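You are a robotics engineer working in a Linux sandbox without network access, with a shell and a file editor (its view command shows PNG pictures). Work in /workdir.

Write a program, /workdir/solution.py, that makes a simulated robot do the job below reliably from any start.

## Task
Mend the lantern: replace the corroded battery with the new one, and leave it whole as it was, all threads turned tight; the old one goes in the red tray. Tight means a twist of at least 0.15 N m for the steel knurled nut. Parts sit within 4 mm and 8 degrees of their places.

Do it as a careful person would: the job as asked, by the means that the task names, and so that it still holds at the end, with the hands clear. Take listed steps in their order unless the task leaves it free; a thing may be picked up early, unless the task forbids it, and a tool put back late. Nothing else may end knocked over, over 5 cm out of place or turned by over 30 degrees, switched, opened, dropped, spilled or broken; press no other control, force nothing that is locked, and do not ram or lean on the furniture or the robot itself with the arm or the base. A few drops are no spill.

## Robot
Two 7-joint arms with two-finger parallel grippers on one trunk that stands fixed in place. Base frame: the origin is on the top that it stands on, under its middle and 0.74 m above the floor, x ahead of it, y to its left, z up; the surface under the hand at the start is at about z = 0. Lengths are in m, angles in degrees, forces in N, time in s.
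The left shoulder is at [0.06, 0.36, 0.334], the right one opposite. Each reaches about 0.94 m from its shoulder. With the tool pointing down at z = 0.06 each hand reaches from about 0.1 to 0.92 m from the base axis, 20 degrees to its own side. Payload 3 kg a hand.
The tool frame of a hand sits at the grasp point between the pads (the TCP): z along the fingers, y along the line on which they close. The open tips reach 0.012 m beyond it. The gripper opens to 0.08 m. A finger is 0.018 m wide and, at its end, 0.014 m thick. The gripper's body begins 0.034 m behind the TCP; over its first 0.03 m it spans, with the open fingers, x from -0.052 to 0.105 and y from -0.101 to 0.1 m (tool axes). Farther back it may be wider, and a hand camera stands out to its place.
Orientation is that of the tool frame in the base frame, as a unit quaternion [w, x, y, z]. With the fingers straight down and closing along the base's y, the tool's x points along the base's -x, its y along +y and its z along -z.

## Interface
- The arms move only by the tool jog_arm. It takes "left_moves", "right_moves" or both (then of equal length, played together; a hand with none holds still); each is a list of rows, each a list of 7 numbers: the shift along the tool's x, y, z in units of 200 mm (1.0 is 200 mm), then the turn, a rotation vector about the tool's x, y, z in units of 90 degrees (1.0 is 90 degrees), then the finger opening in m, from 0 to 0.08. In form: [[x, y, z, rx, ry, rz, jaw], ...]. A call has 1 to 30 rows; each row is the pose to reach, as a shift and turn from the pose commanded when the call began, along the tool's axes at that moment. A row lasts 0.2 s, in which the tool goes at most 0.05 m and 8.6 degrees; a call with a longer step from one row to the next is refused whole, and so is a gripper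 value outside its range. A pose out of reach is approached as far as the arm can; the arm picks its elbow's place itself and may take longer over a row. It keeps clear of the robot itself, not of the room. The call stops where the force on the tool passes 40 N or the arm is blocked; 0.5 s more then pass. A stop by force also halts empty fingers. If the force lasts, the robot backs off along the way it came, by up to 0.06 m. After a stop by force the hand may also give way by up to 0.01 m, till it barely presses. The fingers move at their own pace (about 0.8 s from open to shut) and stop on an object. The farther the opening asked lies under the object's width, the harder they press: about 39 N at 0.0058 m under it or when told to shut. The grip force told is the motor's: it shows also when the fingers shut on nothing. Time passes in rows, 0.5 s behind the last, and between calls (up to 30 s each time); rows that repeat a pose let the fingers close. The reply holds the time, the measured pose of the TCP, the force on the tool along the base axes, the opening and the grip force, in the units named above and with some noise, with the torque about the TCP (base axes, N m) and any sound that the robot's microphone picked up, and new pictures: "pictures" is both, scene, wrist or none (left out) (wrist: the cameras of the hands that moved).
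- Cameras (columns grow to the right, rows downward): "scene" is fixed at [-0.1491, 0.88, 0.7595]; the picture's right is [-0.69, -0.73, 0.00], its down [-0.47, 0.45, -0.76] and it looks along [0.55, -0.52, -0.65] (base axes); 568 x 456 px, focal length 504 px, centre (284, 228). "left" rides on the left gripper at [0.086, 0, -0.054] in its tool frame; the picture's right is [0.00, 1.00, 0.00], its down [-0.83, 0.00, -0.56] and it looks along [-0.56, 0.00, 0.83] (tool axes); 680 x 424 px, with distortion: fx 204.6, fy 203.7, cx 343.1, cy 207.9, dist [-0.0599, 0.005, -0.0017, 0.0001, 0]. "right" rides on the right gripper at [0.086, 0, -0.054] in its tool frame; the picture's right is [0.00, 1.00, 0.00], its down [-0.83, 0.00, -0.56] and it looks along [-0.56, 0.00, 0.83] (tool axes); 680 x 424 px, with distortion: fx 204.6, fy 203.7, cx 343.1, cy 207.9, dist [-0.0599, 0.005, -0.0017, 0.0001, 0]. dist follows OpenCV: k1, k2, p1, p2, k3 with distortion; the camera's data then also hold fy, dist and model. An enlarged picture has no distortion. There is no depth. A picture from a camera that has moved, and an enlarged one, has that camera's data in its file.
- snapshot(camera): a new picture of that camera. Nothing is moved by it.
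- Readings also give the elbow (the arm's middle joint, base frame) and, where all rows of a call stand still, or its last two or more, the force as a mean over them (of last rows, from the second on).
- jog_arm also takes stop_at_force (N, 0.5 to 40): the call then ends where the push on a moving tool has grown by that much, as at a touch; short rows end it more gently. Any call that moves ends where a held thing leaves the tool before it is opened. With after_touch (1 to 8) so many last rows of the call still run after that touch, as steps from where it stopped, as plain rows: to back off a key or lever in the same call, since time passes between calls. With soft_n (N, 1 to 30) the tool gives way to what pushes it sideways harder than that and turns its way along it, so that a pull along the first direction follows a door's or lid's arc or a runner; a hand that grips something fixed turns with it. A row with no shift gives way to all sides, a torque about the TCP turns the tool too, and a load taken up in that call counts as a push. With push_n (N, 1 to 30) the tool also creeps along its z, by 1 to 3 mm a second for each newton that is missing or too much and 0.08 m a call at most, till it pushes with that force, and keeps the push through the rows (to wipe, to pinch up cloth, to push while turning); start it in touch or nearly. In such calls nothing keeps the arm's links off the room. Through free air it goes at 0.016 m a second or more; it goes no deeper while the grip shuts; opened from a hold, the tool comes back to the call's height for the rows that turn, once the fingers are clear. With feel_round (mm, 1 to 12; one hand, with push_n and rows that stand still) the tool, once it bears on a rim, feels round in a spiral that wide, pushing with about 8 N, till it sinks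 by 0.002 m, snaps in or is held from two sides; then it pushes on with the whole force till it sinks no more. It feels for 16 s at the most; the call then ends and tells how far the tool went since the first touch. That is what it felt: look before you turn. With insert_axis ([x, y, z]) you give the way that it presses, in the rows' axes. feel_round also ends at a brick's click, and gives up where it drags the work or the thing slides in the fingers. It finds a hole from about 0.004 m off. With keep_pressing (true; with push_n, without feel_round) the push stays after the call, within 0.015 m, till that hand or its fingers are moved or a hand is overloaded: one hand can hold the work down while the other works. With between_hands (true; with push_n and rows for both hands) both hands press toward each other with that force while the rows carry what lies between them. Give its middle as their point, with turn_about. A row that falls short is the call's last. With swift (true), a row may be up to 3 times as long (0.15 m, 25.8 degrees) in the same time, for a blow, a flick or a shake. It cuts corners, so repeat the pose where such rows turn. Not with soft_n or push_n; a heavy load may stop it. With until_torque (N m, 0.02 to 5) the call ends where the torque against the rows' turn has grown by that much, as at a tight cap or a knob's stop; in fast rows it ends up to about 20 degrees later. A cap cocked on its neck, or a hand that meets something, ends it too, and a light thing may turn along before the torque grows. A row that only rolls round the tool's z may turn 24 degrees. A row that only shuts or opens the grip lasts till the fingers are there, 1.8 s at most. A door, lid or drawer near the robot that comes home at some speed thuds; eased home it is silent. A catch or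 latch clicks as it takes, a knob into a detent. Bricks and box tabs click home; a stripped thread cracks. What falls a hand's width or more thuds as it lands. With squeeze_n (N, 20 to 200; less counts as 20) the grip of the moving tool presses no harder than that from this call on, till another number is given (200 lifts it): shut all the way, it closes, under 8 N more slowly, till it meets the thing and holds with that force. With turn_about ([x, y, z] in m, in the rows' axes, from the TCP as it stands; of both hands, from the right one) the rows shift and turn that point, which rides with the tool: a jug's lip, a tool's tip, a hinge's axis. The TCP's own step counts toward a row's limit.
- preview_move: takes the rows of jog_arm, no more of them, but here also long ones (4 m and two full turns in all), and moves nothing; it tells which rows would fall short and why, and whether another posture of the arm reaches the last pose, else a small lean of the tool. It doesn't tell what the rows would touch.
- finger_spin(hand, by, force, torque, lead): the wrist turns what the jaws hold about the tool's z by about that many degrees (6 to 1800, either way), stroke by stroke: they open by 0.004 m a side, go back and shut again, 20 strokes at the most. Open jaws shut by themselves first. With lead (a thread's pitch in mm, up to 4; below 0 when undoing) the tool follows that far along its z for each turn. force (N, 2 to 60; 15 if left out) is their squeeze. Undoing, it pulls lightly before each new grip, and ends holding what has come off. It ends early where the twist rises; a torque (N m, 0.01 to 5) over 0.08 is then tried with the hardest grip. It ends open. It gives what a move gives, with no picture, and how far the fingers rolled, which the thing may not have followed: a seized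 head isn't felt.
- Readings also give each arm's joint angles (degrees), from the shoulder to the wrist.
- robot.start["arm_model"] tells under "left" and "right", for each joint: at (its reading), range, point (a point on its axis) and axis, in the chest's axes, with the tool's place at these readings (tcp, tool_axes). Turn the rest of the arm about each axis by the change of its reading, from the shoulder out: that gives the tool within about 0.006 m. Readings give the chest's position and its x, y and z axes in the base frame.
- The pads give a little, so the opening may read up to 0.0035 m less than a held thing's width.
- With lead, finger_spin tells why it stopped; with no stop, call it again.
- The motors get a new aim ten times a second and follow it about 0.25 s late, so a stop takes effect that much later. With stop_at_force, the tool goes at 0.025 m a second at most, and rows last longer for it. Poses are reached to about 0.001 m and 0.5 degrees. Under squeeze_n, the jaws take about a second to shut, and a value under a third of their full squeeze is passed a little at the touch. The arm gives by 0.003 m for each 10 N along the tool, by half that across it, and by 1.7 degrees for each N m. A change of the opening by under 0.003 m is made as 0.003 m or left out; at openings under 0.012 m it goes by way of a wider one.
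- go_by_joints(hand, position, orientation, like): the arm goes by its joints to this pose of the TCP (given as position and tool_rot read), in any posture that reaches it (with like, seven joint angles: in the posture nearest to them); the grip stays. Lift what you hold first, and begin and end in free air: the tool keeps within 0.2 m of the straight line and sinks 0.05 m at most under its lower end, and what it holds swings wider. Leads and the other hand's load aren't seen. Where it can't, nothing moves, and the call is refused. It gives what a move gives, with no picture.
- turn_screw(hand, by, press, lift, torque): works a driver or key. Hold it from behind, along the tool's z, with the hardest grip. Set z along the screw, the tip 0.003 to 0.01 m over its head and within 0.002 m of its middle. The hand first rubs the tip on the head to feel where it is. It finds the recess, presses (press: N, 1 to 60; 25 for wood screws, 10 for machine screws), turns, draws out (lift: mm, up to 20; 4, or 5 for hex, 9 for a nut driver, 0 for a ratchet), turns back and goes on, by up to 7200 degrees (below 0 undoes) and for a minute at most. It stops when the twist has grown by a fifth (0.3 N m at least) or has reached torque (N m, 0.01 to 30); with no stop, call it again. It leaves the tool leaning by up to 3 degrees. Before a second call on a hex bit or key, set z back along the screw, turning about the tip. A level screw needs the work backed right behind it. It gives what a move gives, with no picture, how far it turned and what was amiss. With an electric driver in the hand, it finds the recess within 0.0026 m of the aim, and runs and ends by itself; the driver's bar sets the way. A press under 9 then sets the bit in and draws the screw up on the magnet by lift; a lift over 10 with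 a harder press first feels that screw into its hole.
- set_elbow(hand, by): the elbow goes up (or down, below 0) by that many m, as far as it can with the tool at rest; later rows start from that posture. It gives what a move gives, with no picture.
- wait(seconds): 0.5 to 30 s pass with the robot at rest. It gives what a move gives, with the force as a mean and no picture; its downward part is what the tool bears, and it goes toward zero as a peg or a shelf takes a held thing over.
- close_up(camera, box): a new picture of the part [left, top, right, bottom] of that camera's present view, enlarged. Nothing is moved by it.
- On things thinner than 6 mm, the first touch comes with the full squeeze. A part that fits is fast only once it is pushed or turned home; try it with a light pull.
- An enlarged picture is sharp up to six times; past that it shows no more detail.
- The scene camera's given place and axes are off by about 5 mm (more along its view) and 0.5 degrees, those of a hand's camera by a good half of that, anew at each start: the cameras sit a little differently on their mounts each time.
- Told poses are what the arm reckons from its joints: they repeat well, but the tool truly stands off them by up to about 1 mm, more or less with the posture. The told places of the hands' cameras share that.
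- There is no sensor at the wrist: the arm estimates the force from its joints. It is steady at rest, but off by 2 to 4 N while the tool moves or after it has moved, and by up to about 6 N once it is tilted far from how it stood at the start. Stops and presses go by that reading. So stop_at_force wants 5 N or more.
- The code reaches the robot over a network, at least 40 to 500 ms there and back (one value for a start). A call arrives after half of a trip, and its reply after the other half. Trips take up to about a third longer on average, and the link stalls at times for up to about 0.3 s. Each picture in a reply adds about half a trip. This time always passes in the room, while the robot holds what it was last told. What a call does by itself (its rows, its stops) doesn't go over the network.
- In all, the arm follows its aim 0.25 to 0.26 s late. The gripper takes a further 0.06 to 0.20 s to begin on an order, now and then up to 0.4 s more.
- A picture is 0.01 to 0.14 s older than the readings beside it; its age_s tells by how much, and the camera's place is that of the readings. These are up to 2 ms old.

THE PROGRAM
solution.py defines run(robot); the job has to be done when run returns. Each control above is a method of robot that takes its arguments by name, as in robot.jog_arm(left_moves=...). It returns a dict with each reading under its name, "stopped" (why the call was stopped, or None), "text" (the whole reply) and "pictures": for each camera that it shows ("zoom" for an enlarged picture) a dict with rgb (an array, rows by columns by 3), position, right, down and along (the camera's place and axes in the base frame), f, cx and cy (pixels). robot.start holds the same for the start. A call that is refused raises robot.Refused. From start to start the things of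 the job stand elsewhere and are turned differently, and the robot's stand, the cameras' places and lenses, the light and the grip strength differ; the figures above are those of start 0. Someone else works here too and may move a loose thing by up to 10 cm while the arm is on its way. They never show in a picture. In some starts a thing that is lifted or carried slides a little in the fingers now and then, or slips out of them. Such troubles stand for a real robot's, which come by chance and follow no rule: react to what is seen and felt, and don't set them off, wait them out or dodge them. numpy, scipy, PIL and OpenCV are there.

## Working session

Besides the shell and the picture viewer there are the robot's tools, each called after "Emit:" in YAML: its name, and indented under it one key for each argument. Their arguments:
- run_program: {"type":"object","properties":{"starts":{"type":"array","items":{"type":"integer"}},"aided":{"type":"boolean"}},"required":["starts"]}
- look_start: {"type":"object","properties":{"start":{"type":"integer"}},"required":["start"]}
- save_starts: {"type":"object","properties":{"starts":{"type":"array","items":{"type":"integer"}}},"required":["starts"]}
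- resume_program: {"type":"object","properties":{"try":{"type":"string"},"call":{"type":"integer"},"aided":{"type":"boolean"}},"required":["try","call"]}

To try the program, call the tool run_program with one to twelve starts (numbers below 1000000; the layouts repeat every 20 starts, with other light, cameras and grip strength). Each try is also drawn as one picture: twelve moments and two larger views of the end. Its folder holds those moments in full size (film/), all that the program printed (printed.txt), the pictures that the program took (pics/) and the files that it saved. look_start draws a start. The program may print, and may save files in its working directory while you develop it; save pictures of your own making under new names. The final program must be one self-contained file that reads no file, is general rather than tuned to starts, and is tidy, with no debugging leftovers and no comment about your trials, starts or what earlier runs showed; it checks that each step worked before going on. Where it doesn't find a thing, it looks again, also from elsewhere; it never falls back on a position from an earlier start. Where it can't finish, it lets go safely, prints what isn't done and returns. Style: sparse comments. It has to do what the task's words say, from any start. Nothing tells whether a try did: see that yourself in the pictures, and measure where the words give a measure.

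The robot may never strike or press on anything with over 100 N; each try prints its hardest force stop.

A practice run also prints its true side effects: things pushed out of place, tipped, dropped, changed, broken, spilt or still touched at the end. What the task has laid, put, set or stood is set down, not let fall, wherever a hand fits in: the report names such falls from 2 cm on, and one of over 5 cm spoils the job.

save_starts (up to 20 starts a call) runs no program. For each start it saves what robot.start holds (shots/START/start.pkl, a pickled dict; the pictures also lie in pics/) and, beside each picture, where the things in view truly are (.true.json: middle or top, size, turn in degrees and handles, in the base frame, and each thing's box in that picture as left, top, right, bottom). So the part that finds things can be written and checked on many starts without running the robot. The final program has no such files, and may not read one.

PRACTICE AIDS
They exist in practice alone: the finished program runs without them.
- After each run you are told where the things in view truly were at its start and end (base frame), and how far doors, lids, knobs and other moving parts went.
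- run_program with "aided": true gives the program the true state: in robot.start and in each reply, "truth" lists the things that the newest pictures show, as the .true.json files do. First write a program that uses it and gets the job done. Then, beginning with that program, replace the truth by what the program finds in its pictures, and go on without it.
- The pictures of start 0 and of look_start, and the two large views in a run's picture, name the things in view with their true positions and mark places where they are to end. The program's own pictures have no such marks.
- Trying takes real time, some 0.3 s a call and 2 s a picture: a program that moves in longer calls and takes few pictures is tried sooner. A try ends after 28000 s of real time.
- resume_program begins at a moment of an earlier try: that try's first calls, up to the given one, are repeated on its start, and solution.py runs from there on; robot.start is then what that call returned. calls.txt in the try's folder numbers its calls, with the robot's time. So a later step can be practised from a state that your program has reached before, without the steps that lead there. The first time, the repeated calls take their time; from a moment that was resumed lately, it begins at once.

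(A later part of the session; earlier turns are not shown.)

```bash
cd /workdir && cat src/look.py src/job.py
```

```text
class Watcher(Scene):
    """Keeps the scene up to date with the left hand's camera."""
    HIGH = 0.33

    def __init__(self, robot):
        super().__init__(Arm(robot, 'left'))
        self.robot, self.lens, self.missing = robot, Lens(), []
        self.wide = View(robot.start['pictures']['left'], self.lens)
        self.eye = self.arm.tool.inverse() @ self.wide.told
        self.foot = self.arm.shoulder * [1, 1, 0]
        self.area = self.foot + [0.2, 0.05, 0]

    def picture(self, *things):
        """The hand camera's view, enlarged on the things if any are given."""
        hand = [(hand_shape(self.arm.width), self.arm.tool)]
        if not things:
            return View(self.robot.snapshot(camera='left')['pictures']['left'], self.lens, hand)
        self.wide.told, size = self.arm.tool @ self.eye, self.wide.size
        uv = np.clip(self.wide.project(np.vstack([pose.place(shape.corners) for shape, pose in things])), 0, size)
        half = size * np.clip(np.max((np.ptp(uv, axis=0) + 40) / size), 0.2, 0.95) / 2
        middle = np.clip((uv.min(0) + uv.max(0)) / 2, half, size - half)
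        box = np.concatenate([middle - half, middle + half]).round().astype(int).tolist()
        return View(self.robot.close_up(camera='left', box=box)['pictures']['zoom'], self.lens, hand)

    def clear_right_arm(self):
        Arm(self.robot, 'right').go(Pose([0.36, -0.42, 0.42], down(0)), arc=True)

    def rise(self):
        self.arm.go(self.arm.aim.at_least(self.HIGH))

    def look_from(self, tool, *things):
        if abs(self.arm.joints[0]) > 140:
            self.arm.go(self.arm.aim.at_least(0.4))
            self.arm.unwind()
        self.arm.go(self.arm.aim.at_least(self.HIGH), tool, arc=True)
        return self.picture(*things)

    def lose(self, part):
        self.missing.append(part)
        raise Trouble(f'the {part.name} is not where it was')

    def survey(self):
        stands = ((0.28, 0.22, 30, 25), (0.3, -0.06, -15, 25), (0.3, -0.3, 50, 0), (0.48, 0.04, -175, 0), (0.3, 0.33, -100, 0))
        views = [self.look_from(Pose(self.foot + [x, y, self.HIGH], down(yaw, pitch))) for x, y, yaw, pitch in stands]
        ground = grid(self.area + [0.04, 0, 0], (0.15, 0.3), 0.005, 0.0)
        self.lens.cast = np.nanmedian([lookup(chroma(v.smooth), v.project(ground), np.nan) for v in views], (0, 1, 2)) - BENCH
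        for part in (self.body, self.new, self.tray):
            found = self.candidates(part, views[:2], self.area, (0.2, 0.33), part.rests[:1])
            if found and found[0][1] > 0.4:
                self.put(part, found[0][2])
            else:
                self.find(part)
            if part is self.body:
                self.put_lantern(fit(self.whole, part.pose, views, reach=0.006, calibrate=True)[0])
        self.bench = Bench(views, self.arm.shoulder, self.robot.start['chest position'], self.things())

    def looks_of(self, part):
        """The part's shape with all that is mounted on it, and the other things."""
        along = [self.body, *self.mounted] if part is self.body else [part]
        return joined(*along) if along[1:] else part.shape, self.things(*along)

    def candidates(self, part, views, centre, half, rests):
        shape, others = self.looks_of(part)
        guesses = [(score - 0.1 * k, guess) for rest in rests for k, (score, guess)
                   in enumerate(search(shape, rest, views, centre, half, others, part.period, self.bench))]
        return sorted((judge(shape, guess, views, others) for _, guess in sorted(guesses, key=itemgetter(0))[-7:]),
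                      key=itemgetter(0), reverse=True)

    def look_round(self, centre, half, height):
        """Views from three sides on a patch of the bench."""
        views, thing = [], (Shape([('casing', box(half * 1000, half * 1000, (0, height * 1000)))]), Pose(centre * [1, 1, 0]))
        for yaw in heading(centre - self.foot) + np.array([-170, -50, 70]):
            away = (centre - self.foot - turn('z', yaw)[:, 0] * 0.07) * [1, 1, 0]
            away *= np.clip(1, 0.3 / np.linalg.norm(away), min(0.6 / np.linalg.norm(away), 0.48 / max(away[0], 0.1)))
            views.append(self.look_from(Pose(self.foot + away + UP * self.HIGH, down(yaw)), thing))
        return views

    def examine(self, part, guess):
        """Whether close views show the part near the guess, at rest or leaning on something; if so, note how it lies."""
        shape, others = self.looks_of(part)
        place = guess.place(shape.middle)
        views = self.look_round(place, 0.9 * shape.radius, place[2] + shape.radius)
        score, share, pose = (self.candidates(part, views, place, (0.025, 0.025), part.rests) or [(0, 0, None)])[0]
        if share < 0.55 and part not in (self.body, self.tray):
            askew = max((judge(shape, pose, views, others, FREE) for pose in search_askew(shape, views, place)),
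                        key=itemgetter(0))
            if askew[0] > max(0.3, 1.3 * score):
                score, share, pose = askew
        if share > 0.45:
            self.put(part, pose)
        return share > 0.45

    def find(self, part):
        """Look for a part from above, ever farther round its last place."""
        centre = part.middle if part.pose else self.area
        for half in (0.13, 0.2, 0.35):
            tried = []
            for _, _, guess in self.candidates(part, self.look_round(centre, half, 0.1), centre, (half, half), part.rests):
                place = guess.place(part.shape.middle)
                if len(tried) < 3 and all(np.linalg.norm(place - other) > 0.03 for other in tried):
                    tried.append(place)
                    if self.examine(part, guess):
                        return
        raise Trouble(f'the {part.name} is nowhere to be seen')

    def watch(self):
        """Notice if the bare bench shows where a thing should stand."""
        view = self.picture()
        for part in (self.new, self.tray, self.hood):
            if part not in self.mounted and part.stands:
                points = part.shape.from_above(part.pose)[0]
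                shown = view.inside(view.project(points)) & view.unhidden(points, self.things(part))
                if shown.mean() > 0.5 and lookup(view.bare, view.project(points[shown])).mean() > 0.5:
                    self.lose(part)

    def fit_lantern(self, view, *guesses):
        shell = [part for part in (self.hood, self.handle) if part in self.mounted]
        shape = joined(self.body, *shell) if shell else BODY
        others = self.things(self.body, *shell)
        guesses = guesses or (self.body.pose, aligned(shape, self.body.pose, [view], others))
        pose, share = best_fit(shape, guesses, view, others=others)
        if share < 0.35:
            self.lose(self.body)
        self.put_lantern(pose)

    def see(self, part):
        """Measure the part's place anew, from near by."""
        on_lantern = part is self.body or part in self.mounted
        view = self.picture((part.shape, part.pose), *[(BODY, self.body.pose)] * on_lantern)
        if on_lantern:
            self.fit_lantern(view)
        if part is not self.body:
            others = self.things(part)
            pose, share = best_fit(part.shape, (part.pose, aligned(part.shape, part.pose, [view], others)), view, others=others)
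            if share < 0.4:
                self.lose(part)
            self.put(part, pose)
        if part is self.new and part.pose.R[2, 2] > 0.9:
            part.pose = max((part.pose @ standing(0, 0, 0, yaw) for yaw in range(0, 360, 90)),
                            key=lambda pose: likeness(BATTERY.from_above(pose), [view])[0])

    def see_on_studs(self, part):
        """Whether a part that fell is on the lantern, at its seat or stuck above it."""
        seat = self.seat(part)
        view = self.picture((part.shape, seat), (BODY, self.body.pose))
        guesses = [seat.raised(height) for height in np.arange(0, min(STUD_TOP - seat.p[2], 0.075) + 0.004, 0.006)]
        pose, share = best_fit(part.shape, guesses, view, STUCK, self.things(part))
        if share > 0.45:
            part.pose = pose
        return share > 0.45


class Job(Watcher):
    def __init__(self, robot):
        super().__init__(robot)
        self.held = self.grip = self.hold = self.sighted = self.goal = None
        self.tight, self.trail = [], []

    def travel(self, goal):
        """Up, across and down to the goal, high enough to pass over everything."""
        start, cloud = self.arm.aim, hand_points(self.arm.jaw)
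        if self.held:
            cloud = np.vstack([cloud, self.hold.place(self.held.shape.cloud)])
        gap = self.room(self.held)

        def room(tool, sag=0.0):
            return gap(np.vstack([self.arm.underside(tool, self.arm.jaw), tool.place(cloud)]) - UP * sag)

        wanted = np.clip(min(room(start), room(goal)), 0.012, 0.025)
        lowest = min(start.p[2], goal.p[2])
        if np.linalg.norm((goal.p - start.p)[:2]) > 0.04:
            lowest = max(lowest, 0.115 - (cloud @ goal.R[2]).min())
        for z in np.arange(lowest, max(lowest, 0.42) + 0.001, 0.01):
            way = [start.at_least(z), goal.at_least(z)]
            if min(room(tool, 0.015) for tool in self.arm.steps(way, 0.015, arc=True)) >= wanted:
                break
        self.arm.go(*way, arc=True)
        if self.arm.go(goal, arc=True, stop_at_force=15):
            raise Trouble('the hand met something on its way')
        if self.held:
            self.held.pose = self.arm.tool @ self.hold

    def calibrate(self):
        views = []
        for yaw, z in ((-90, 0.25), (0, 0.21), (90, 0.25), (180, 0.22)):
            self.travel(self.body.pose @ Pose([0, 0, z], down(yaw)))
            views.append(self.picture((self.whole, self.body.pose)))
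            if yaw == -90:
                self.fit_lantern(views[0])
        self.put_lantern(fit(self.whole, self.body.pose, views, calibrate=True)[0])

    def approach(self, part, grip):
        self.grip, self.arm.jaw, self.goal = grip, grip.opening, part.pose @ grip
        self.travel(self.goal.backed(HOVER))
        self.see(part)
        tool = part.pose @ grip
        if tool.apart(self.goal)[1] > 20:
            raise Trouble(f'the {part.name} stands turned')
        self.arm.go(tool.backed(HOVER - 0.015))
        if self.arm.go(tool, step=0.004, stop_at_force=7):
            raise Trouble(f'the hand met something at the {part.name}')

    def close_on(self, part):
        self.arm.grip(0.0)
        if not self.holding():
            raise Trouble(f'no grip on the {part.name}')

    def holding(self):
        return self.arm.jaw == 0 and -0.005 < self.arm.width - self.grip.width < 0.003

    def take(self, part):
        self.close_on(part)
        off = (part.pose @ self.grip).local(self.arm.tool.p)
        self.held, self.hold = part, Pose(-off * [1, 0, 1]) @ self.grip.inverse()

    def sight(self):
        """Note how the part looks in the fingers, to tell later how far it slid."""
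        view = self.picture((self.held.shape, self.held.pose))
        tool = view.told @ self.eye.inverse()
        doubt = np.kron(np.eye(2), tool.R) @ np.diag([0.003, 0.001, 0.003, 0.01, 0.02, 0.01])
        self.sighted = tool.inverse() @ fit(self.held.shape, tool @ self.hold, [view], doubt, self.things(self.held))[0]

    def see_hold(self):
        """Correct the hold for a slide, and measure the lantern in the same picture."""
        part, pose = self.held, self.arm.tool @ self.hold
        view = self.picture((part.shape, pose), (BODY, self.body.pose))
        tool = view.told @ self.eye.inverse()
        before = tool @ self.sighted
        now, share = best_fit(part.shape, [before.raised(-drop) for drop in (0, 0.004, 0.008, 0.012)], view, SLID,
                              self.things(part), 0.003)
        if share < 0.45:
            raise Trouble(f'the {part.name} has shifted in the fingers')
        slide = Pose((now.p - before.p) @ tool.R)
        self.hold, self.sighted = slide @ self.hold, slide @ self.sighted
        part.pose = tool @ self.hold
        self.fit_lantern(view)

    def lower(self, tool, force=6):
        """Down till the load bears; returns by how much the tool stays above its goal."""
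        self.arm.go(tool.raised(-0.004), step=0.0025, stop_at_force=force)
        return self.arm.tool.p[2] - tool.p[2]

    def open(self):
        self.held = None
        self.arm.grip(self.grip.opening)

    def let_go(self, part):
        self.open()
        self.arm.go(self.arm.aim.backed(HOVER), step=0.02)
        self.see(part)

    def carry_lantern(self, way):
        """By its handle and just off the bench."""
        self.take(self.body)
        self.arm.go(self.arm.aim.raised(0.011), step=0.004)
        self.arm.go(*[(pose @ self.grip).raised(0.011) for pose in way], step=0.012)
        self.lower(way[-1] @ self.grip)
        self.put_lantern(way[-1])
        self.let_go(self.body)

    def move_lantern(self, loose):
        self.approach(self.body, self.lantern_grip(self.body.pose))
        self.watch()
        self.trail.append(self.body.pose)
        self.carry_lantern([self.work_place(self.grip, loose)])

    def return_lantern(self):
        self.approach(self.body, self.lantern_grip(self.body.pose, *self.trail))
        self.carry_lantern(self.trail[::-1])

    def at_nut(self, nut, angle=0.0):
        return (standing(*nut.pose.p[:2], self.seat(nut).p[2], self.body.pose.yaw) @ nut.grip).turned(angle)

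    def wind(self, nut, degrees):
        nut.slack = min(nut.slack + degrees, THREAD)
        nut.pose = standing(*nut.pose.p[:2], self.seat(nut).p[2], self.body.pose.yaw)

    def follow(self, nut, angles):
        """See how far the lantern has turned about the nut; the angles are guesses."""
        pivot, before = Pose(nut.pose.p), self.body.pose
        self.fit_lantern(self.picture((BODY, before), (HANDLE, self.handle.pose)),
                         *[pivot.turned(angle) @ pivot.inverse() @ before for angle in angles])
        return wrap(self.body.pose.yaw - before.yaw)

    def spin_nut(self, nut, sign, strokes):
        """Quick strokes on a nut that runs free; a sign above 0 undoes."""
        self.arm.go(self.at_nut(nut, -sign * STROKE), jaw=nut.grip.opening)
        rows, swing = [], sign * np.linspace(-STROKE, STROKE, 5)
        for _ in range(strokes):
            for angle in swing:
                rows.append((self.at_nut(nut, angle), 0.0))
                self.wind(nut, sign * GAIN / len(swing))
            rows += [(self.at_nut(nut, angle), nut.grip.opening) for angle in swing[::-1]]
        self.arm.jog(rows)
        self.follow(nut, (0, 6 * sign))

    def wrench(self, nut, sign, steps):
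        """A slow stroke that presses the lantern to the bench, whose friction then sets the twist.

        Returns whether the nut took the lantern along under the full push.
        """
        self.arm.go(self.at_nut(nut, -sign * STROKE), jaw=nut.grip.opening)
        self.close_on(nut)
        height, firm = self.arm.tool.p[2], False
        self.arm.go(self.arm.aim.raised(-PUSH), step=0.0015, pressing=True)
        self.follow(nut, (0,))
        for _ in range(steps):
            self.arm.go(self.arm.aim.turned(sign * 10), pressing=True)
            followed = self.follow(nut, (0, 5 * sign, 10 * sign))
            self.wind(nut, sign * 10 - followed)
            sunk = height - self.arm.tool.p[2] > 0.003
            firm = sign * followed > 5 and self.arm.load > 17 and not sunk
            if sunk or sign * followed > 5:
                break
        self.arm.go(self.arm.aim.raised(PUSH - 0.001), step=0.004, pressing=True)
        self.open()
        return firm

    def unscrew(self, nut):
        nut.pose = Pose(nut.pose.p, self.body.pose.R)
        self.approach(nut, nut.grip)
        if nut.slack < 30 and self.wrench(nut, 1, 4) and self.wrench(nut, 1, 4):
            raise Trouble('a nut is seized')
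        for _ in range(16):
            if nut.slack >= THREAD:
                self.arm.go(self.at_nut(nut))
                self.take(nut)
                if not self.arm.go(self.arm.aim.raised(0.006), step=0.001, stop_at_force=6):
                    return
                self.open()
            self.spin_nut(nut, 1, 3)
        raise Trouble('a nut does not come off')

    def screw_on(self, nut):
        while nut.slack > GAIN:
            self.spin_nut(nut, -1, int(min(3, nut.slack // GAIN)))
        while nut.slack > -720:
            if self.wrench(nut, -1, 8):
                nut.slack = 0
                self.tight.append(nut)
                self.arm.go(self.at_nut(nut))
                return
        nut.slack = THREAD
        raise Trouble('a nut does not turn tight')

    def take_off(self, part, choose_place):
        if part in self.nuts:
            self.unscrew(part)
        else:
            self.approach(part, part.grip)
            self.take(part)
        self.watch()
        place = choose_place(part, self.hold.inverse(), self.grip.opening)
        self.mounted.remove(part)
        self.arm.go(self.arm.aim.raised(CLEAR - (self.arm.aim @ self.hold).p[2]), step=0.006)
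        self.set_down(*place)

    def set_down(self, release, rest):
        part, self.goal = self.held, release @ self.hold.inverse()
        self.travel(self.goal.raised(0.04))
        if part is self.old and self.in_tray(part):
            self.see(self.tray)
        if not -0.004 < self.lower(self.goal) < 0.024:
            raise Trouble(f'the {part.name} does not reach the bench')
        part.pose = rest
        self.let_go(part)

    def park(self):
        self.set_down(*self.parking(self.held, self.hold.inverse(), self.grip.opening))

    def lift(self, part, grip):
        self.approach(part, grip)
        self.take(part)
        if grip is part.grip:
            self.sight()
        self.arm.go(self.arm.aim.raised(0.02), step=0.006)

    def set_right(self, part):
        """Take the part and set it down anew, till it stands on the bench where the plain grip reaches it."""
        for _ in range(6):
            grip = self.best_grip(part)
            if grip is part.grip and part.stands:
                return
            if not grip:
                raise Trouble(f'the {part.name} is out of reach')
            self.lift(part, grip)
            self.park()
            if not self.examine(part, part.pose):
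                self.lose(part)
        raise Trouble(f'the {part.name} does not come to stand')

    def pick_up(self, part):
        self.set_right(part)
        self.lift(part, part.grip)

    def put_on(self, part):
        """Over the studs and down; where it catches on an edge, feel round for the way in."""
        def at(height, shift=np.zeros(3)):
            return self.seat(part).raised(height) @ Pose(shift) @ self.hold.inverse()

        clear = CLEAR - self.seat(part).p[2]
        self.travel(at(clear + 0.022) if part in self.nuts else at(clear) @ Pose([-0.045, 0, 0]))
        self.see_hold()
        self.arm.go(at(clear))
        left = self.lower(at(0))
        for k, shift in enumerate([np.zeros(3), *PROBES]):
            if left < 0.0025:
                break
            self.arm.go(self.arm.aim.raised(0.003))
            if k == 0:
                self.see_hold()
            self.arm.go(at(self.arm.aim.p[2] - at(0).p[2], shift))
            left = self.lower(at(0, shift), 9)
        if abs(left) > 0.0035:
            raise Trouble(f'the {part.name} does not go home')
        part.pose = self.seat(part)
        self.mounted.append(part)

    def remove(self, part):
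        if part in self.mounted:
            self.take_off(part, self.parking)
        elif self.best_grip(part):
            self.set_right(part)

    def discard(self, part):
        if part in self.mounted:
            self.take_off(part, self.tray_place)
        while not self.in_tray(part):
            self.pick_up(part)
            self.set_down(*self.tray_place(part, self.hold.inverse(), self.grip.opening))

    def refit(self, part):
        if part in self.mounted and not self.seated(part):
            self.remove(part)
        if part not in self.mounted:
            self.pick_up(part)
            self.put_on(part)
            self.open()
        else:
            self.approach(part, part.grip)
        if part in self.nuts:
            self.screw_on(part)
        self.let_go(part)
        if not self.seated(part):
            raise Trouble(f'the {part.name} is off its place')

    def refit_nuts(self):
        """A nut that lies out of reach comes last: by then the lantern can be lifted away from it."""
        while loose := [nut for nut in self.nuts[::-1] if nut not in self.tight]:
            handy = [nut for nut in loose if nut in self.mounted or self.best_grip(nut)]
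            if self.tight and not handy:
                self.move_lantern(loose[0])
            self.refit((handy or loose)[0])

    def free_hand(self):
        """Set down what the hand still holds, and leave the things."""
        part = self.held
        if part and part not in self.mounted:
            pose = self.arm.tool @ self.hold
            if part is self.body:
                self.put_lantern(standing(*pose.p[:2], 0, pose.yaw))
            else:
                part.pose = pose
            if not self.holding():
                self.missing.append(part)
            elif part is self.body:
                self.lower(part.pose @ self.hold.inverse())
            else:
                return self.park()
        self.held = None
        self.arm.go(self.arm.tool, pressing=True)
        self.arm.grip(max(self.arm.jaw, min(self.arm.width + 0.008, 0.08)))
        with suppress(Trouble):
            self.arm.go(self.arm.aim.backed(0.04), step=0.01)

    def recover(self):
        self.free_hand()
        while self.missing:
            part = self.missing[0]
            if part in self.mounted:
                self.mounted.remove(part)
            if part not in (self.body, self.tray) and np.linalg.norm((part.pose.p - self.seat(part).p)[:2]) < 0.06:
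                self.arm.jaw = part.grip.opening
                self.travel(self.seat(part).raised(HOVER).at_least(CLEAR - 0.05) @ part.grip)
                if self.see_on_studs(part):
                    self.mounted.append(part)
            if part not in self.mounted:
                self.find(part)
            self.missing = [other for other in self.missing if other is not part]

    def persist(self, step, *args):
        for attempt in range(9, -1, -1):
            try:
                if attempt < 9:
                    self.recover()
                return step(*args)
            except (Trouble, self.robot.Refused) as trouble:
                self.failed += [self.goal] * bool(self.goal)
                self.goal = None
                if not attempt:
                    raise Trouble(trouble)

    def steps(self):
        return [('clear the right arm away', self.clear_right_arm), ('find the things', self.survey),
                ('bring the lantern in reach', self.move_lantern, self.new), ('measure the lantern', self.calibrate),
                *[(f'take off the {part.name}', self.remove, part) for part in (*self.nuts, self.handle, self.hood, self.bridge)],
                ('put the corroded battery in the tray', self.discard, self.old),
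                *[(f'fit the {part.name}', self.refit, part) for part in (self.new, self.bridge, self.hood, self.handle)],
                ('fit and tighten the nuts', self.refit_nuts), ('stand the lantern back', self.return_lantern), ('lift the hand clear', self.rise)]


def run(robot):
    job = Job(robot)
    steps = job.steps()
    try:
        while steps:
            job.persist(*steps[0][1:])
            del steps[0]
    except Trouble as trouble:
        print(f'Stopped: {trouble}. Not done:', '; '.join(step[0] for step in steps))
        with suppress(Trouble, robot.Refused):
            job.free_hand()
```

```bash
cd /workdir && cat src/trace.py src/x6.py reach.py mc4.py ed.py; ls runs | tail -15
```

```text
import pickle, json, time, traceback, sys
TR = open('trace.txt', 'w', buffering=1)
QUIET = False
def tr(*a): print(*a, file=TR)
np.set_printoptions(precision=4, suppress=True, linewidth=200)
STATE = dict(n=0, t=0, truth={}, job=None, pic=0, fits=[])
WATCH = ('orange lantern', 'new battery', 'lantern hood', 'lantern handle', 'steel knurled nut', 'red tray', 'corroded', 'contact', 'leaflet', 'red bolt', 'long valve', 'blue gauge')
def tilt_of(R): return np.degrees(np.arccos(np.clip(R[2, 2], -1, 1)))
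class Proxy:
    def __init__(s, robot): s._r = robot; s.start = robot.start; s.Refused = robot.Refused
    def __getattr__(s, name):
        f = getattr(s._r, name)
        def call(**kw):
            rep = f(**kw); STATE['n'] += 1; STATE['t'] = rep.get('time', STATE['t'])
            extra = [l for l in rep['text'].split('\n') if not l.startswith(('time', 'left_', 'right_', 'chest')) and 'joints allow' not in l and l.strip()]
            opts = {k: v for k, v in kw.items() if not k.endswith('moves')}
            if name in ('snapshot', 'close_up'):
                STATE['pic'] = STATE['n']; STATE['last'] = list(rep['pictures'].values())[0]
                tr('  #%d %s' % (STATE['n'], name), opts.get('box', ''))
            elif 'left_position' in rep:
                w, x, y, z = rep['left_tool_rot']; R = Rotation.from_quat([x, y, z, w]).as_matrix()
                tr('  #%d t%.0f %s%d' % (STATE['n'], STATE['t'], name[:3], len(kw.get('left_moves', []))), opts or '', rep['left_position'], 'yaw %.1f tilt %.1f' % (wrap(yaw_of(R)), 180 - tilt_of(R)), 'f', rep['left_ft_force'], 'tz', rep['left_ft_torque'][2], 'w', rep['left_width'], 'q', np.round(rep['left_joint angles'][:3]).astype(int), ('STOP ' + str(rep['stopped'])[:60]) if rep['stopped'] else '', ' | '.join(l for l in extra if not l.startswith('stopped')))
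            else: tr('  #%d %s' % (STATE['n'], name), ' | '.join(extra))
            if name in ('snapshot', 'close_up'):
                now = {}; STATE.setdefault('alltruth', []).append([t for t in rep.get('truth', []) if 'centre' in t])
                for t in rep.get('truth', []):
                    if any(k in t['name'] for k in WATCH) and 'centre' in t: now.setdefault(t['name'], []).append((*t['centre'], t['yaw'], t['tilt']))
                    new = [e for e in v if e not in STATE['truth'].get(k, [])[-3:]]
                    if new: tr('      T', k, *new); STATE['truth'][k] = STATE['truth'].get(k, [])[-2:] + new if k in ('leaflet', 'steel knurled nut') else new
            return rep
        return call
def shape_name(shape):
    return next((k for k, v in globals().items() if v is shape), {6: 'HOODED', 11: 'LIDDED', 13: 'WHOLE'}.get(len(shape.pieces), 'OTHER'))
_fit = fit
def note_fit(by, shape, pose, out, share, views, others, calibrate=False):
    tr('    fit', shape_name(shape), by, out.p, 'yaw %.1f tilt %.1f' % (out.yaw, tilt_of(out.R)), 'moved', (1000 * (out.p - pose.p)).round(1), '%.1f' % wrap(out.yaw - pose.yaw), 'share %.2f' % share, ('mount %s' % (views[0].lens.mount * 1000).round(1)) if calibrate else '')
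    STATE['fits'].append(dict(call=STATE['n'], by=by, shape=shape_name(shape), start=(pose.p, pose.R), out=(out.p, out.R), share=share, mount=views[0].lens.mount.copy(), cast=views[0].lens.cast.copy(),
                              others=[(shape_name(s), p.p, p.R) for s, p in others], views=[getattr(v, 'call', None) for v in views], hands=[getattr(v, 'hand', None) for v in views]))
def fit(shape, pose, views, *a, **kw):
    out, share = _fit(shape, pose, views, *a, **kw)
    by = sys._getframe(1).f_code.co_name
    if by not in ('judge', '_best_fit', 'best_fit'): note_fit(by, shape, pose, out, share, views, kw.get('others', a[1] if len(a) > 1 else ()), kw.get('calibrate'))
    return out, share
_best_fit = best_fit
def best_fit(shape, guesses, view, *a, **kw):
    out, share = _best_fit(shape, guesses, view, *a, **kw)
    note_fit(sys._getframe(1).f_code.co_name, shape, guesses[0], out, share, [view], kw.get('others', a[1] if len(a) > 1 else ()))
    return out, share
_cands = Job.candidates
def _c(self, part, views, centre, half, rests):
    t = time.process_time(); out = _cands(self, part, views, centre, half, rests)
    def which(p): return int(np.argmax([r.R[2] @ p.R[2] for r in part.rests]))
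    tr('    cands', part.name, 'half', half[0], '%.1fs' % (time.process_time() - t), *['[%.2f %.2f r%d %s]' % (a, b, which(p), (p.place(part.shape.middle) * 1000).round().astype(int)) for a, b, p in out[:4]])
    STATE.setdefault('finds', []).append(dict(call=STATE['n'], part=self.parts.index(part), views=[v.call for v in views], hands=[v.hand for v in views], centre=centre, half=half, mount=self.lens.mount.copy(), cast=self.lens.cast.copy(),
        poses=[p.pose and (p.pose.p, p.pose.R) for p in self.parts], mounted=[self.parts.index(p) for p in self.mounted], truth=STATE.get('alltruth', [])[-3:]))
    return out
Job.candidates = _c
_best_grip = Job.best_grip
def _bg(self, part):
    t = time.process_time(); g = _best_grip(self, part)
    if not g: return tr('    grip none')
    tool = part.pose @ g
    tr('    grip', part.grips.index(g), (g.p * 1000).round(), 'w', g.width, 'lean %.0f' % (180 - tilt_of(tool.R)), 'effort %.2f' % self.effort(self.room(part), tool, g.opening), 'togo %.1f' % part.to_go[part.grips.index(g)], '%.1fs' % (time.process_time() - t))
    return g
Job.best_grip = _bg
_parking = Job.parking
def _pk(self, part, hold, opening):
    t = time.process_time(); rel, rest = _parking(self, part, hold, opening); tool = rel @ hold
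    tr('    parking', rest.p, 'rest', int(np.argmax([r.R[2] @ rest.R[2] for r in part.rests])), 'tip %.0f' % rel.apart(rest)[1], 'lean %.0f' % (180 - tilt_of(tool.R)), 'effort %.2f' % self.effort(self.room(part), tool, opening), '%.1fs' % (time.process_time() - t))
    return rel, rest
Job.parking = _pk
def traced(name):
    f = getattr(Job, name)
    def g(self, *a, **kw):
        if name != 'picture': tr(name.upper(), *[x.name for x in a if isinstance(x, Part)], 't%.0f' % STATE['t'])
        out = f(self, *a, **kw)
        if name == 'picture': out.call = STATE['n']; out.hand = (self.arm.width, self.arm.tool.p, self.arm.tool.R)
        return out
    setattr(Job, name, g)
for _n in 'wrench picture survey calibrate move_lantern return_lantern take_off park pick_up put_on screw_on set_down find recover free_hand see_on_studs remove refit discard examine set_right lift drag'.split():
    if hasattr(Job, _n): traced(_n)
_see_hold = Job.see_hold
def _sh(self):
    before = self.hold
    _see_hold(self)
    tr('    slide', ((self.hold.p - before.p) * 1000).round(1))
Job.see_hold = _sh
_init = Job.__init__
def _i(self, robot): _init(self, robot); STATE['job'] = self
Job.__init__ = _i
_tinit = Exception.__init__
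def _t(self, *a): _tinit(self, *a); tr('!!', type(self).__name__, *a); QUIET or print('!! #%d' % STATE['n'], str(a[0])[:60])
Trouble.__init__ = _t
_run = run
def run(robot):
    try: _run(Proxy(robot))
    except Exception: tr(traceback.format_exc()); print(traceback.format_exc()[-600:])
    finally:
        pickle.dump(STATE['fits'], open('fits.pkl', 'wb')); pickle.dump(STATE.get('finds', []), open('finds.pkl', 'wb')); STATE['job'].bench and pickle.dump(STATE['job'].bench.height, open('height.pkl', 'wb')); print('t=%.0f calls=%d' % (STATE['t'], STATE['n']))


QUIET = True
RNG = np.random.default_rng()
_jog = Arm.jog
SLIPS = []
def _slipjog(self, rows, pressing=False, **options):
    job = STATE['job']; part = job.held
    callers = [sys._getframe(k).f_code.co_name for k in range(1, 5)]
    if part and part is not job.body and 'travel' in callers and not options and len(rows) > 2 and job.grip is part.grip and sum(p is part for p in SLIPS) < 2 and RNG.random() < 0.6:
        high = [k for k, (pose, _) in enumerate(rows) if (pose @ job.hold).p[2] > 0.06]
        if high:
            k = high[int(len(high) * RNG.random() ** 2)]; SLIPS.append(part)
            tr('DROP', part.name, 'row', k, 'of', len(rows), (rows[k][0] @ job.hold).p)
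            _jog(self, rows[:k + 1] + [(pose, job.grip.width + 0.008) for pose, _ in (rows + rows[-1:])[k + 1:k + 2]])
            self.grip(0.0)
            raise Trouble('slip')
    return _jog(self, rows, pressing, **options)
Arm.jog = _slipjog
from lost import *
def scene_of(run,i=-1):
    f=finds(run)[i]; job,part,V=setup(run,f)
    b=Bench.__new__(Bench); b.cells=grid(job.arm.shoulder[:2] + [0.3, 0.0], (0.36, 0.55), b.CELL, 0.0); b.height=pickle.load(open(f'runs/{run}/height.pkl','rb')); job.bench=b
    job.look_round=lambda *a:V
    job.examine(part,standing(*f['centre'][:2])@part.rests[0]); return job,part
def analyse(job,part):
    gap=job.room(part); rows=[]
    for pose in (part.alike(part.pose) if part in job.nuts else [part.pose]):
      for cost,grip in part.takings(pose):
        tool=pose@grip
        if strain(tool,grip.opening)==np.inf: continue
        pts=job.arm.underside(tool,grip.opening); g=gap(pts[:,None]); gh=gap(job.arm.underside(tool.backed(HOVER),grip.opening))
        rows.append((min(g.min(),gh),g.min(),bool(job.arm.reaches(tool,0.004)),bool(job.arm.reaches(tool.backed(HOVER),0.004)),cost,np.degrees(lean_of(tool.R)),yaw_of(tool.R),tool.local(pts[g.argmin()]),pts[g.argmin()],(g<0.003).sum()))
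    print(len(rows),'reachable',sum(r[2] and r[3] for r in rows))
    for name,R in (('reach',[r for r in rows if r[2] and r[3]]),('noreach',[r for r in rows if not(r[2] and r[3])])):
        for r in sorted(R,key=lambda r:(-r[0],r[-1]))[:4]: print('  ',name,'gap %.3f %.3f'%r[:2],r[2:4],'cost %.1f lean %.0f yaw %.0f'%r[4:7],r[7].round(3),r[8].round(3),r[9])
if __name__=='__main__':
    ims=[]
    for run,i in (('027_start132',8),('027_start133',-1),('027_start135',-1),('027_start137',-1)):
        if i>0: i=[k for k,f in enumerate(finds(run)) if f['part']==2][-1]
        job,part=scene_of(run,i); print(run,part.name,part.middle,tilt(part.pose)); analyse(job,part)
        im,px=map_image(job); cv2.circle(im,px(part.middle),4,(255,0,0),-1); ims.append(im)
    sheet(ims,'v/m.png',2,663,435)
from mc2 import *
import dev
S=pickle.load(open('S.pkl','rb'))
def rich(shape, axis, width, middle, span):
    y, grips = np.eye(3)['xyz'.index(axis)], {}
    offs={tuple(np.multiply(o,span)) for o in product((-1,-0.5,0,0.5,1),repeat=3) if all(abs(k)!=0.5 or s>30 for k,s in zip(o,span))}
    for angle, back, side, off in product(range(0, 360, 10), (-0.008, 0.0, 0.004,0.008), (1, -1), offs):
        z = turn(axis, angle) @ np.roll(y, 1)
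        p = np.add(middle,off) / 1000 - z * back
        grip = Grip(p, np.column_stack([side * np.cross(y, z), side * y, z]), width / 1000,
                    np.linalg.norm(p + z * back - shape.middle) + 1500 * (back + 0.008) ** 2)
        across, aside, deep = grip.local(shape.cloud).T
        in_the_way = (np.abs(across) < 0.014) & (deep < 0.016) & (np.abs(aside) > grip.width / 2 + 0.002)
        if deep.min() > -0.027 and not in_the_way.any():
            grips[angle, side, *p] = grip
    return list(grips.values())
mode=sys.argv[1]
if 'rich' in mode: dev.pinches=rich
if 'nolantern' in mode:
    S2=[]
    for run,name,p,R,others in S:
        b=[o[1] for o in others if o[0]=='BODY'][0]
        S2.append((run,name,p,R,[o for o in others if np.linalg.norm((o[1]-b)[:2])>0.05]))
    S=S2
if 'soft' in mode: dev.cramp=lambda room: np.where(room < 0.002, np.inf, 1000 * np.maximum(0.03 - room, 0) ** 2)
if 'narrow' in mode: dev.Grip.__init__.__defaults__=(0.0,0.007)
print(mode,end=' '); evaluate(S)
def sub(f, a, b, n=1):
    s=open('/workdir/src/'+f).read(); assert s.count(a)>=1, (f,a); assert n==0 or s.count(a)==n, (f,a,s.count(a)); open('/workdir/src/'+f,'w').write(s.replace(a,b))
def between(f, a, b, new):
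    s=open('/workdir/src/'+f).read(); i=s.index(a); j=s.index(b,i) if b else len(s); open('/workdir/src/'+f,'w').write(s[:i]+new+s[j:])
027_start133
027_start135
027_start137
028_start140
028_start141
028_start142
028_start143
028_start144
028_start145
028_start146
028_start147
028_start148
028_start149
028_start150
028_start151
```

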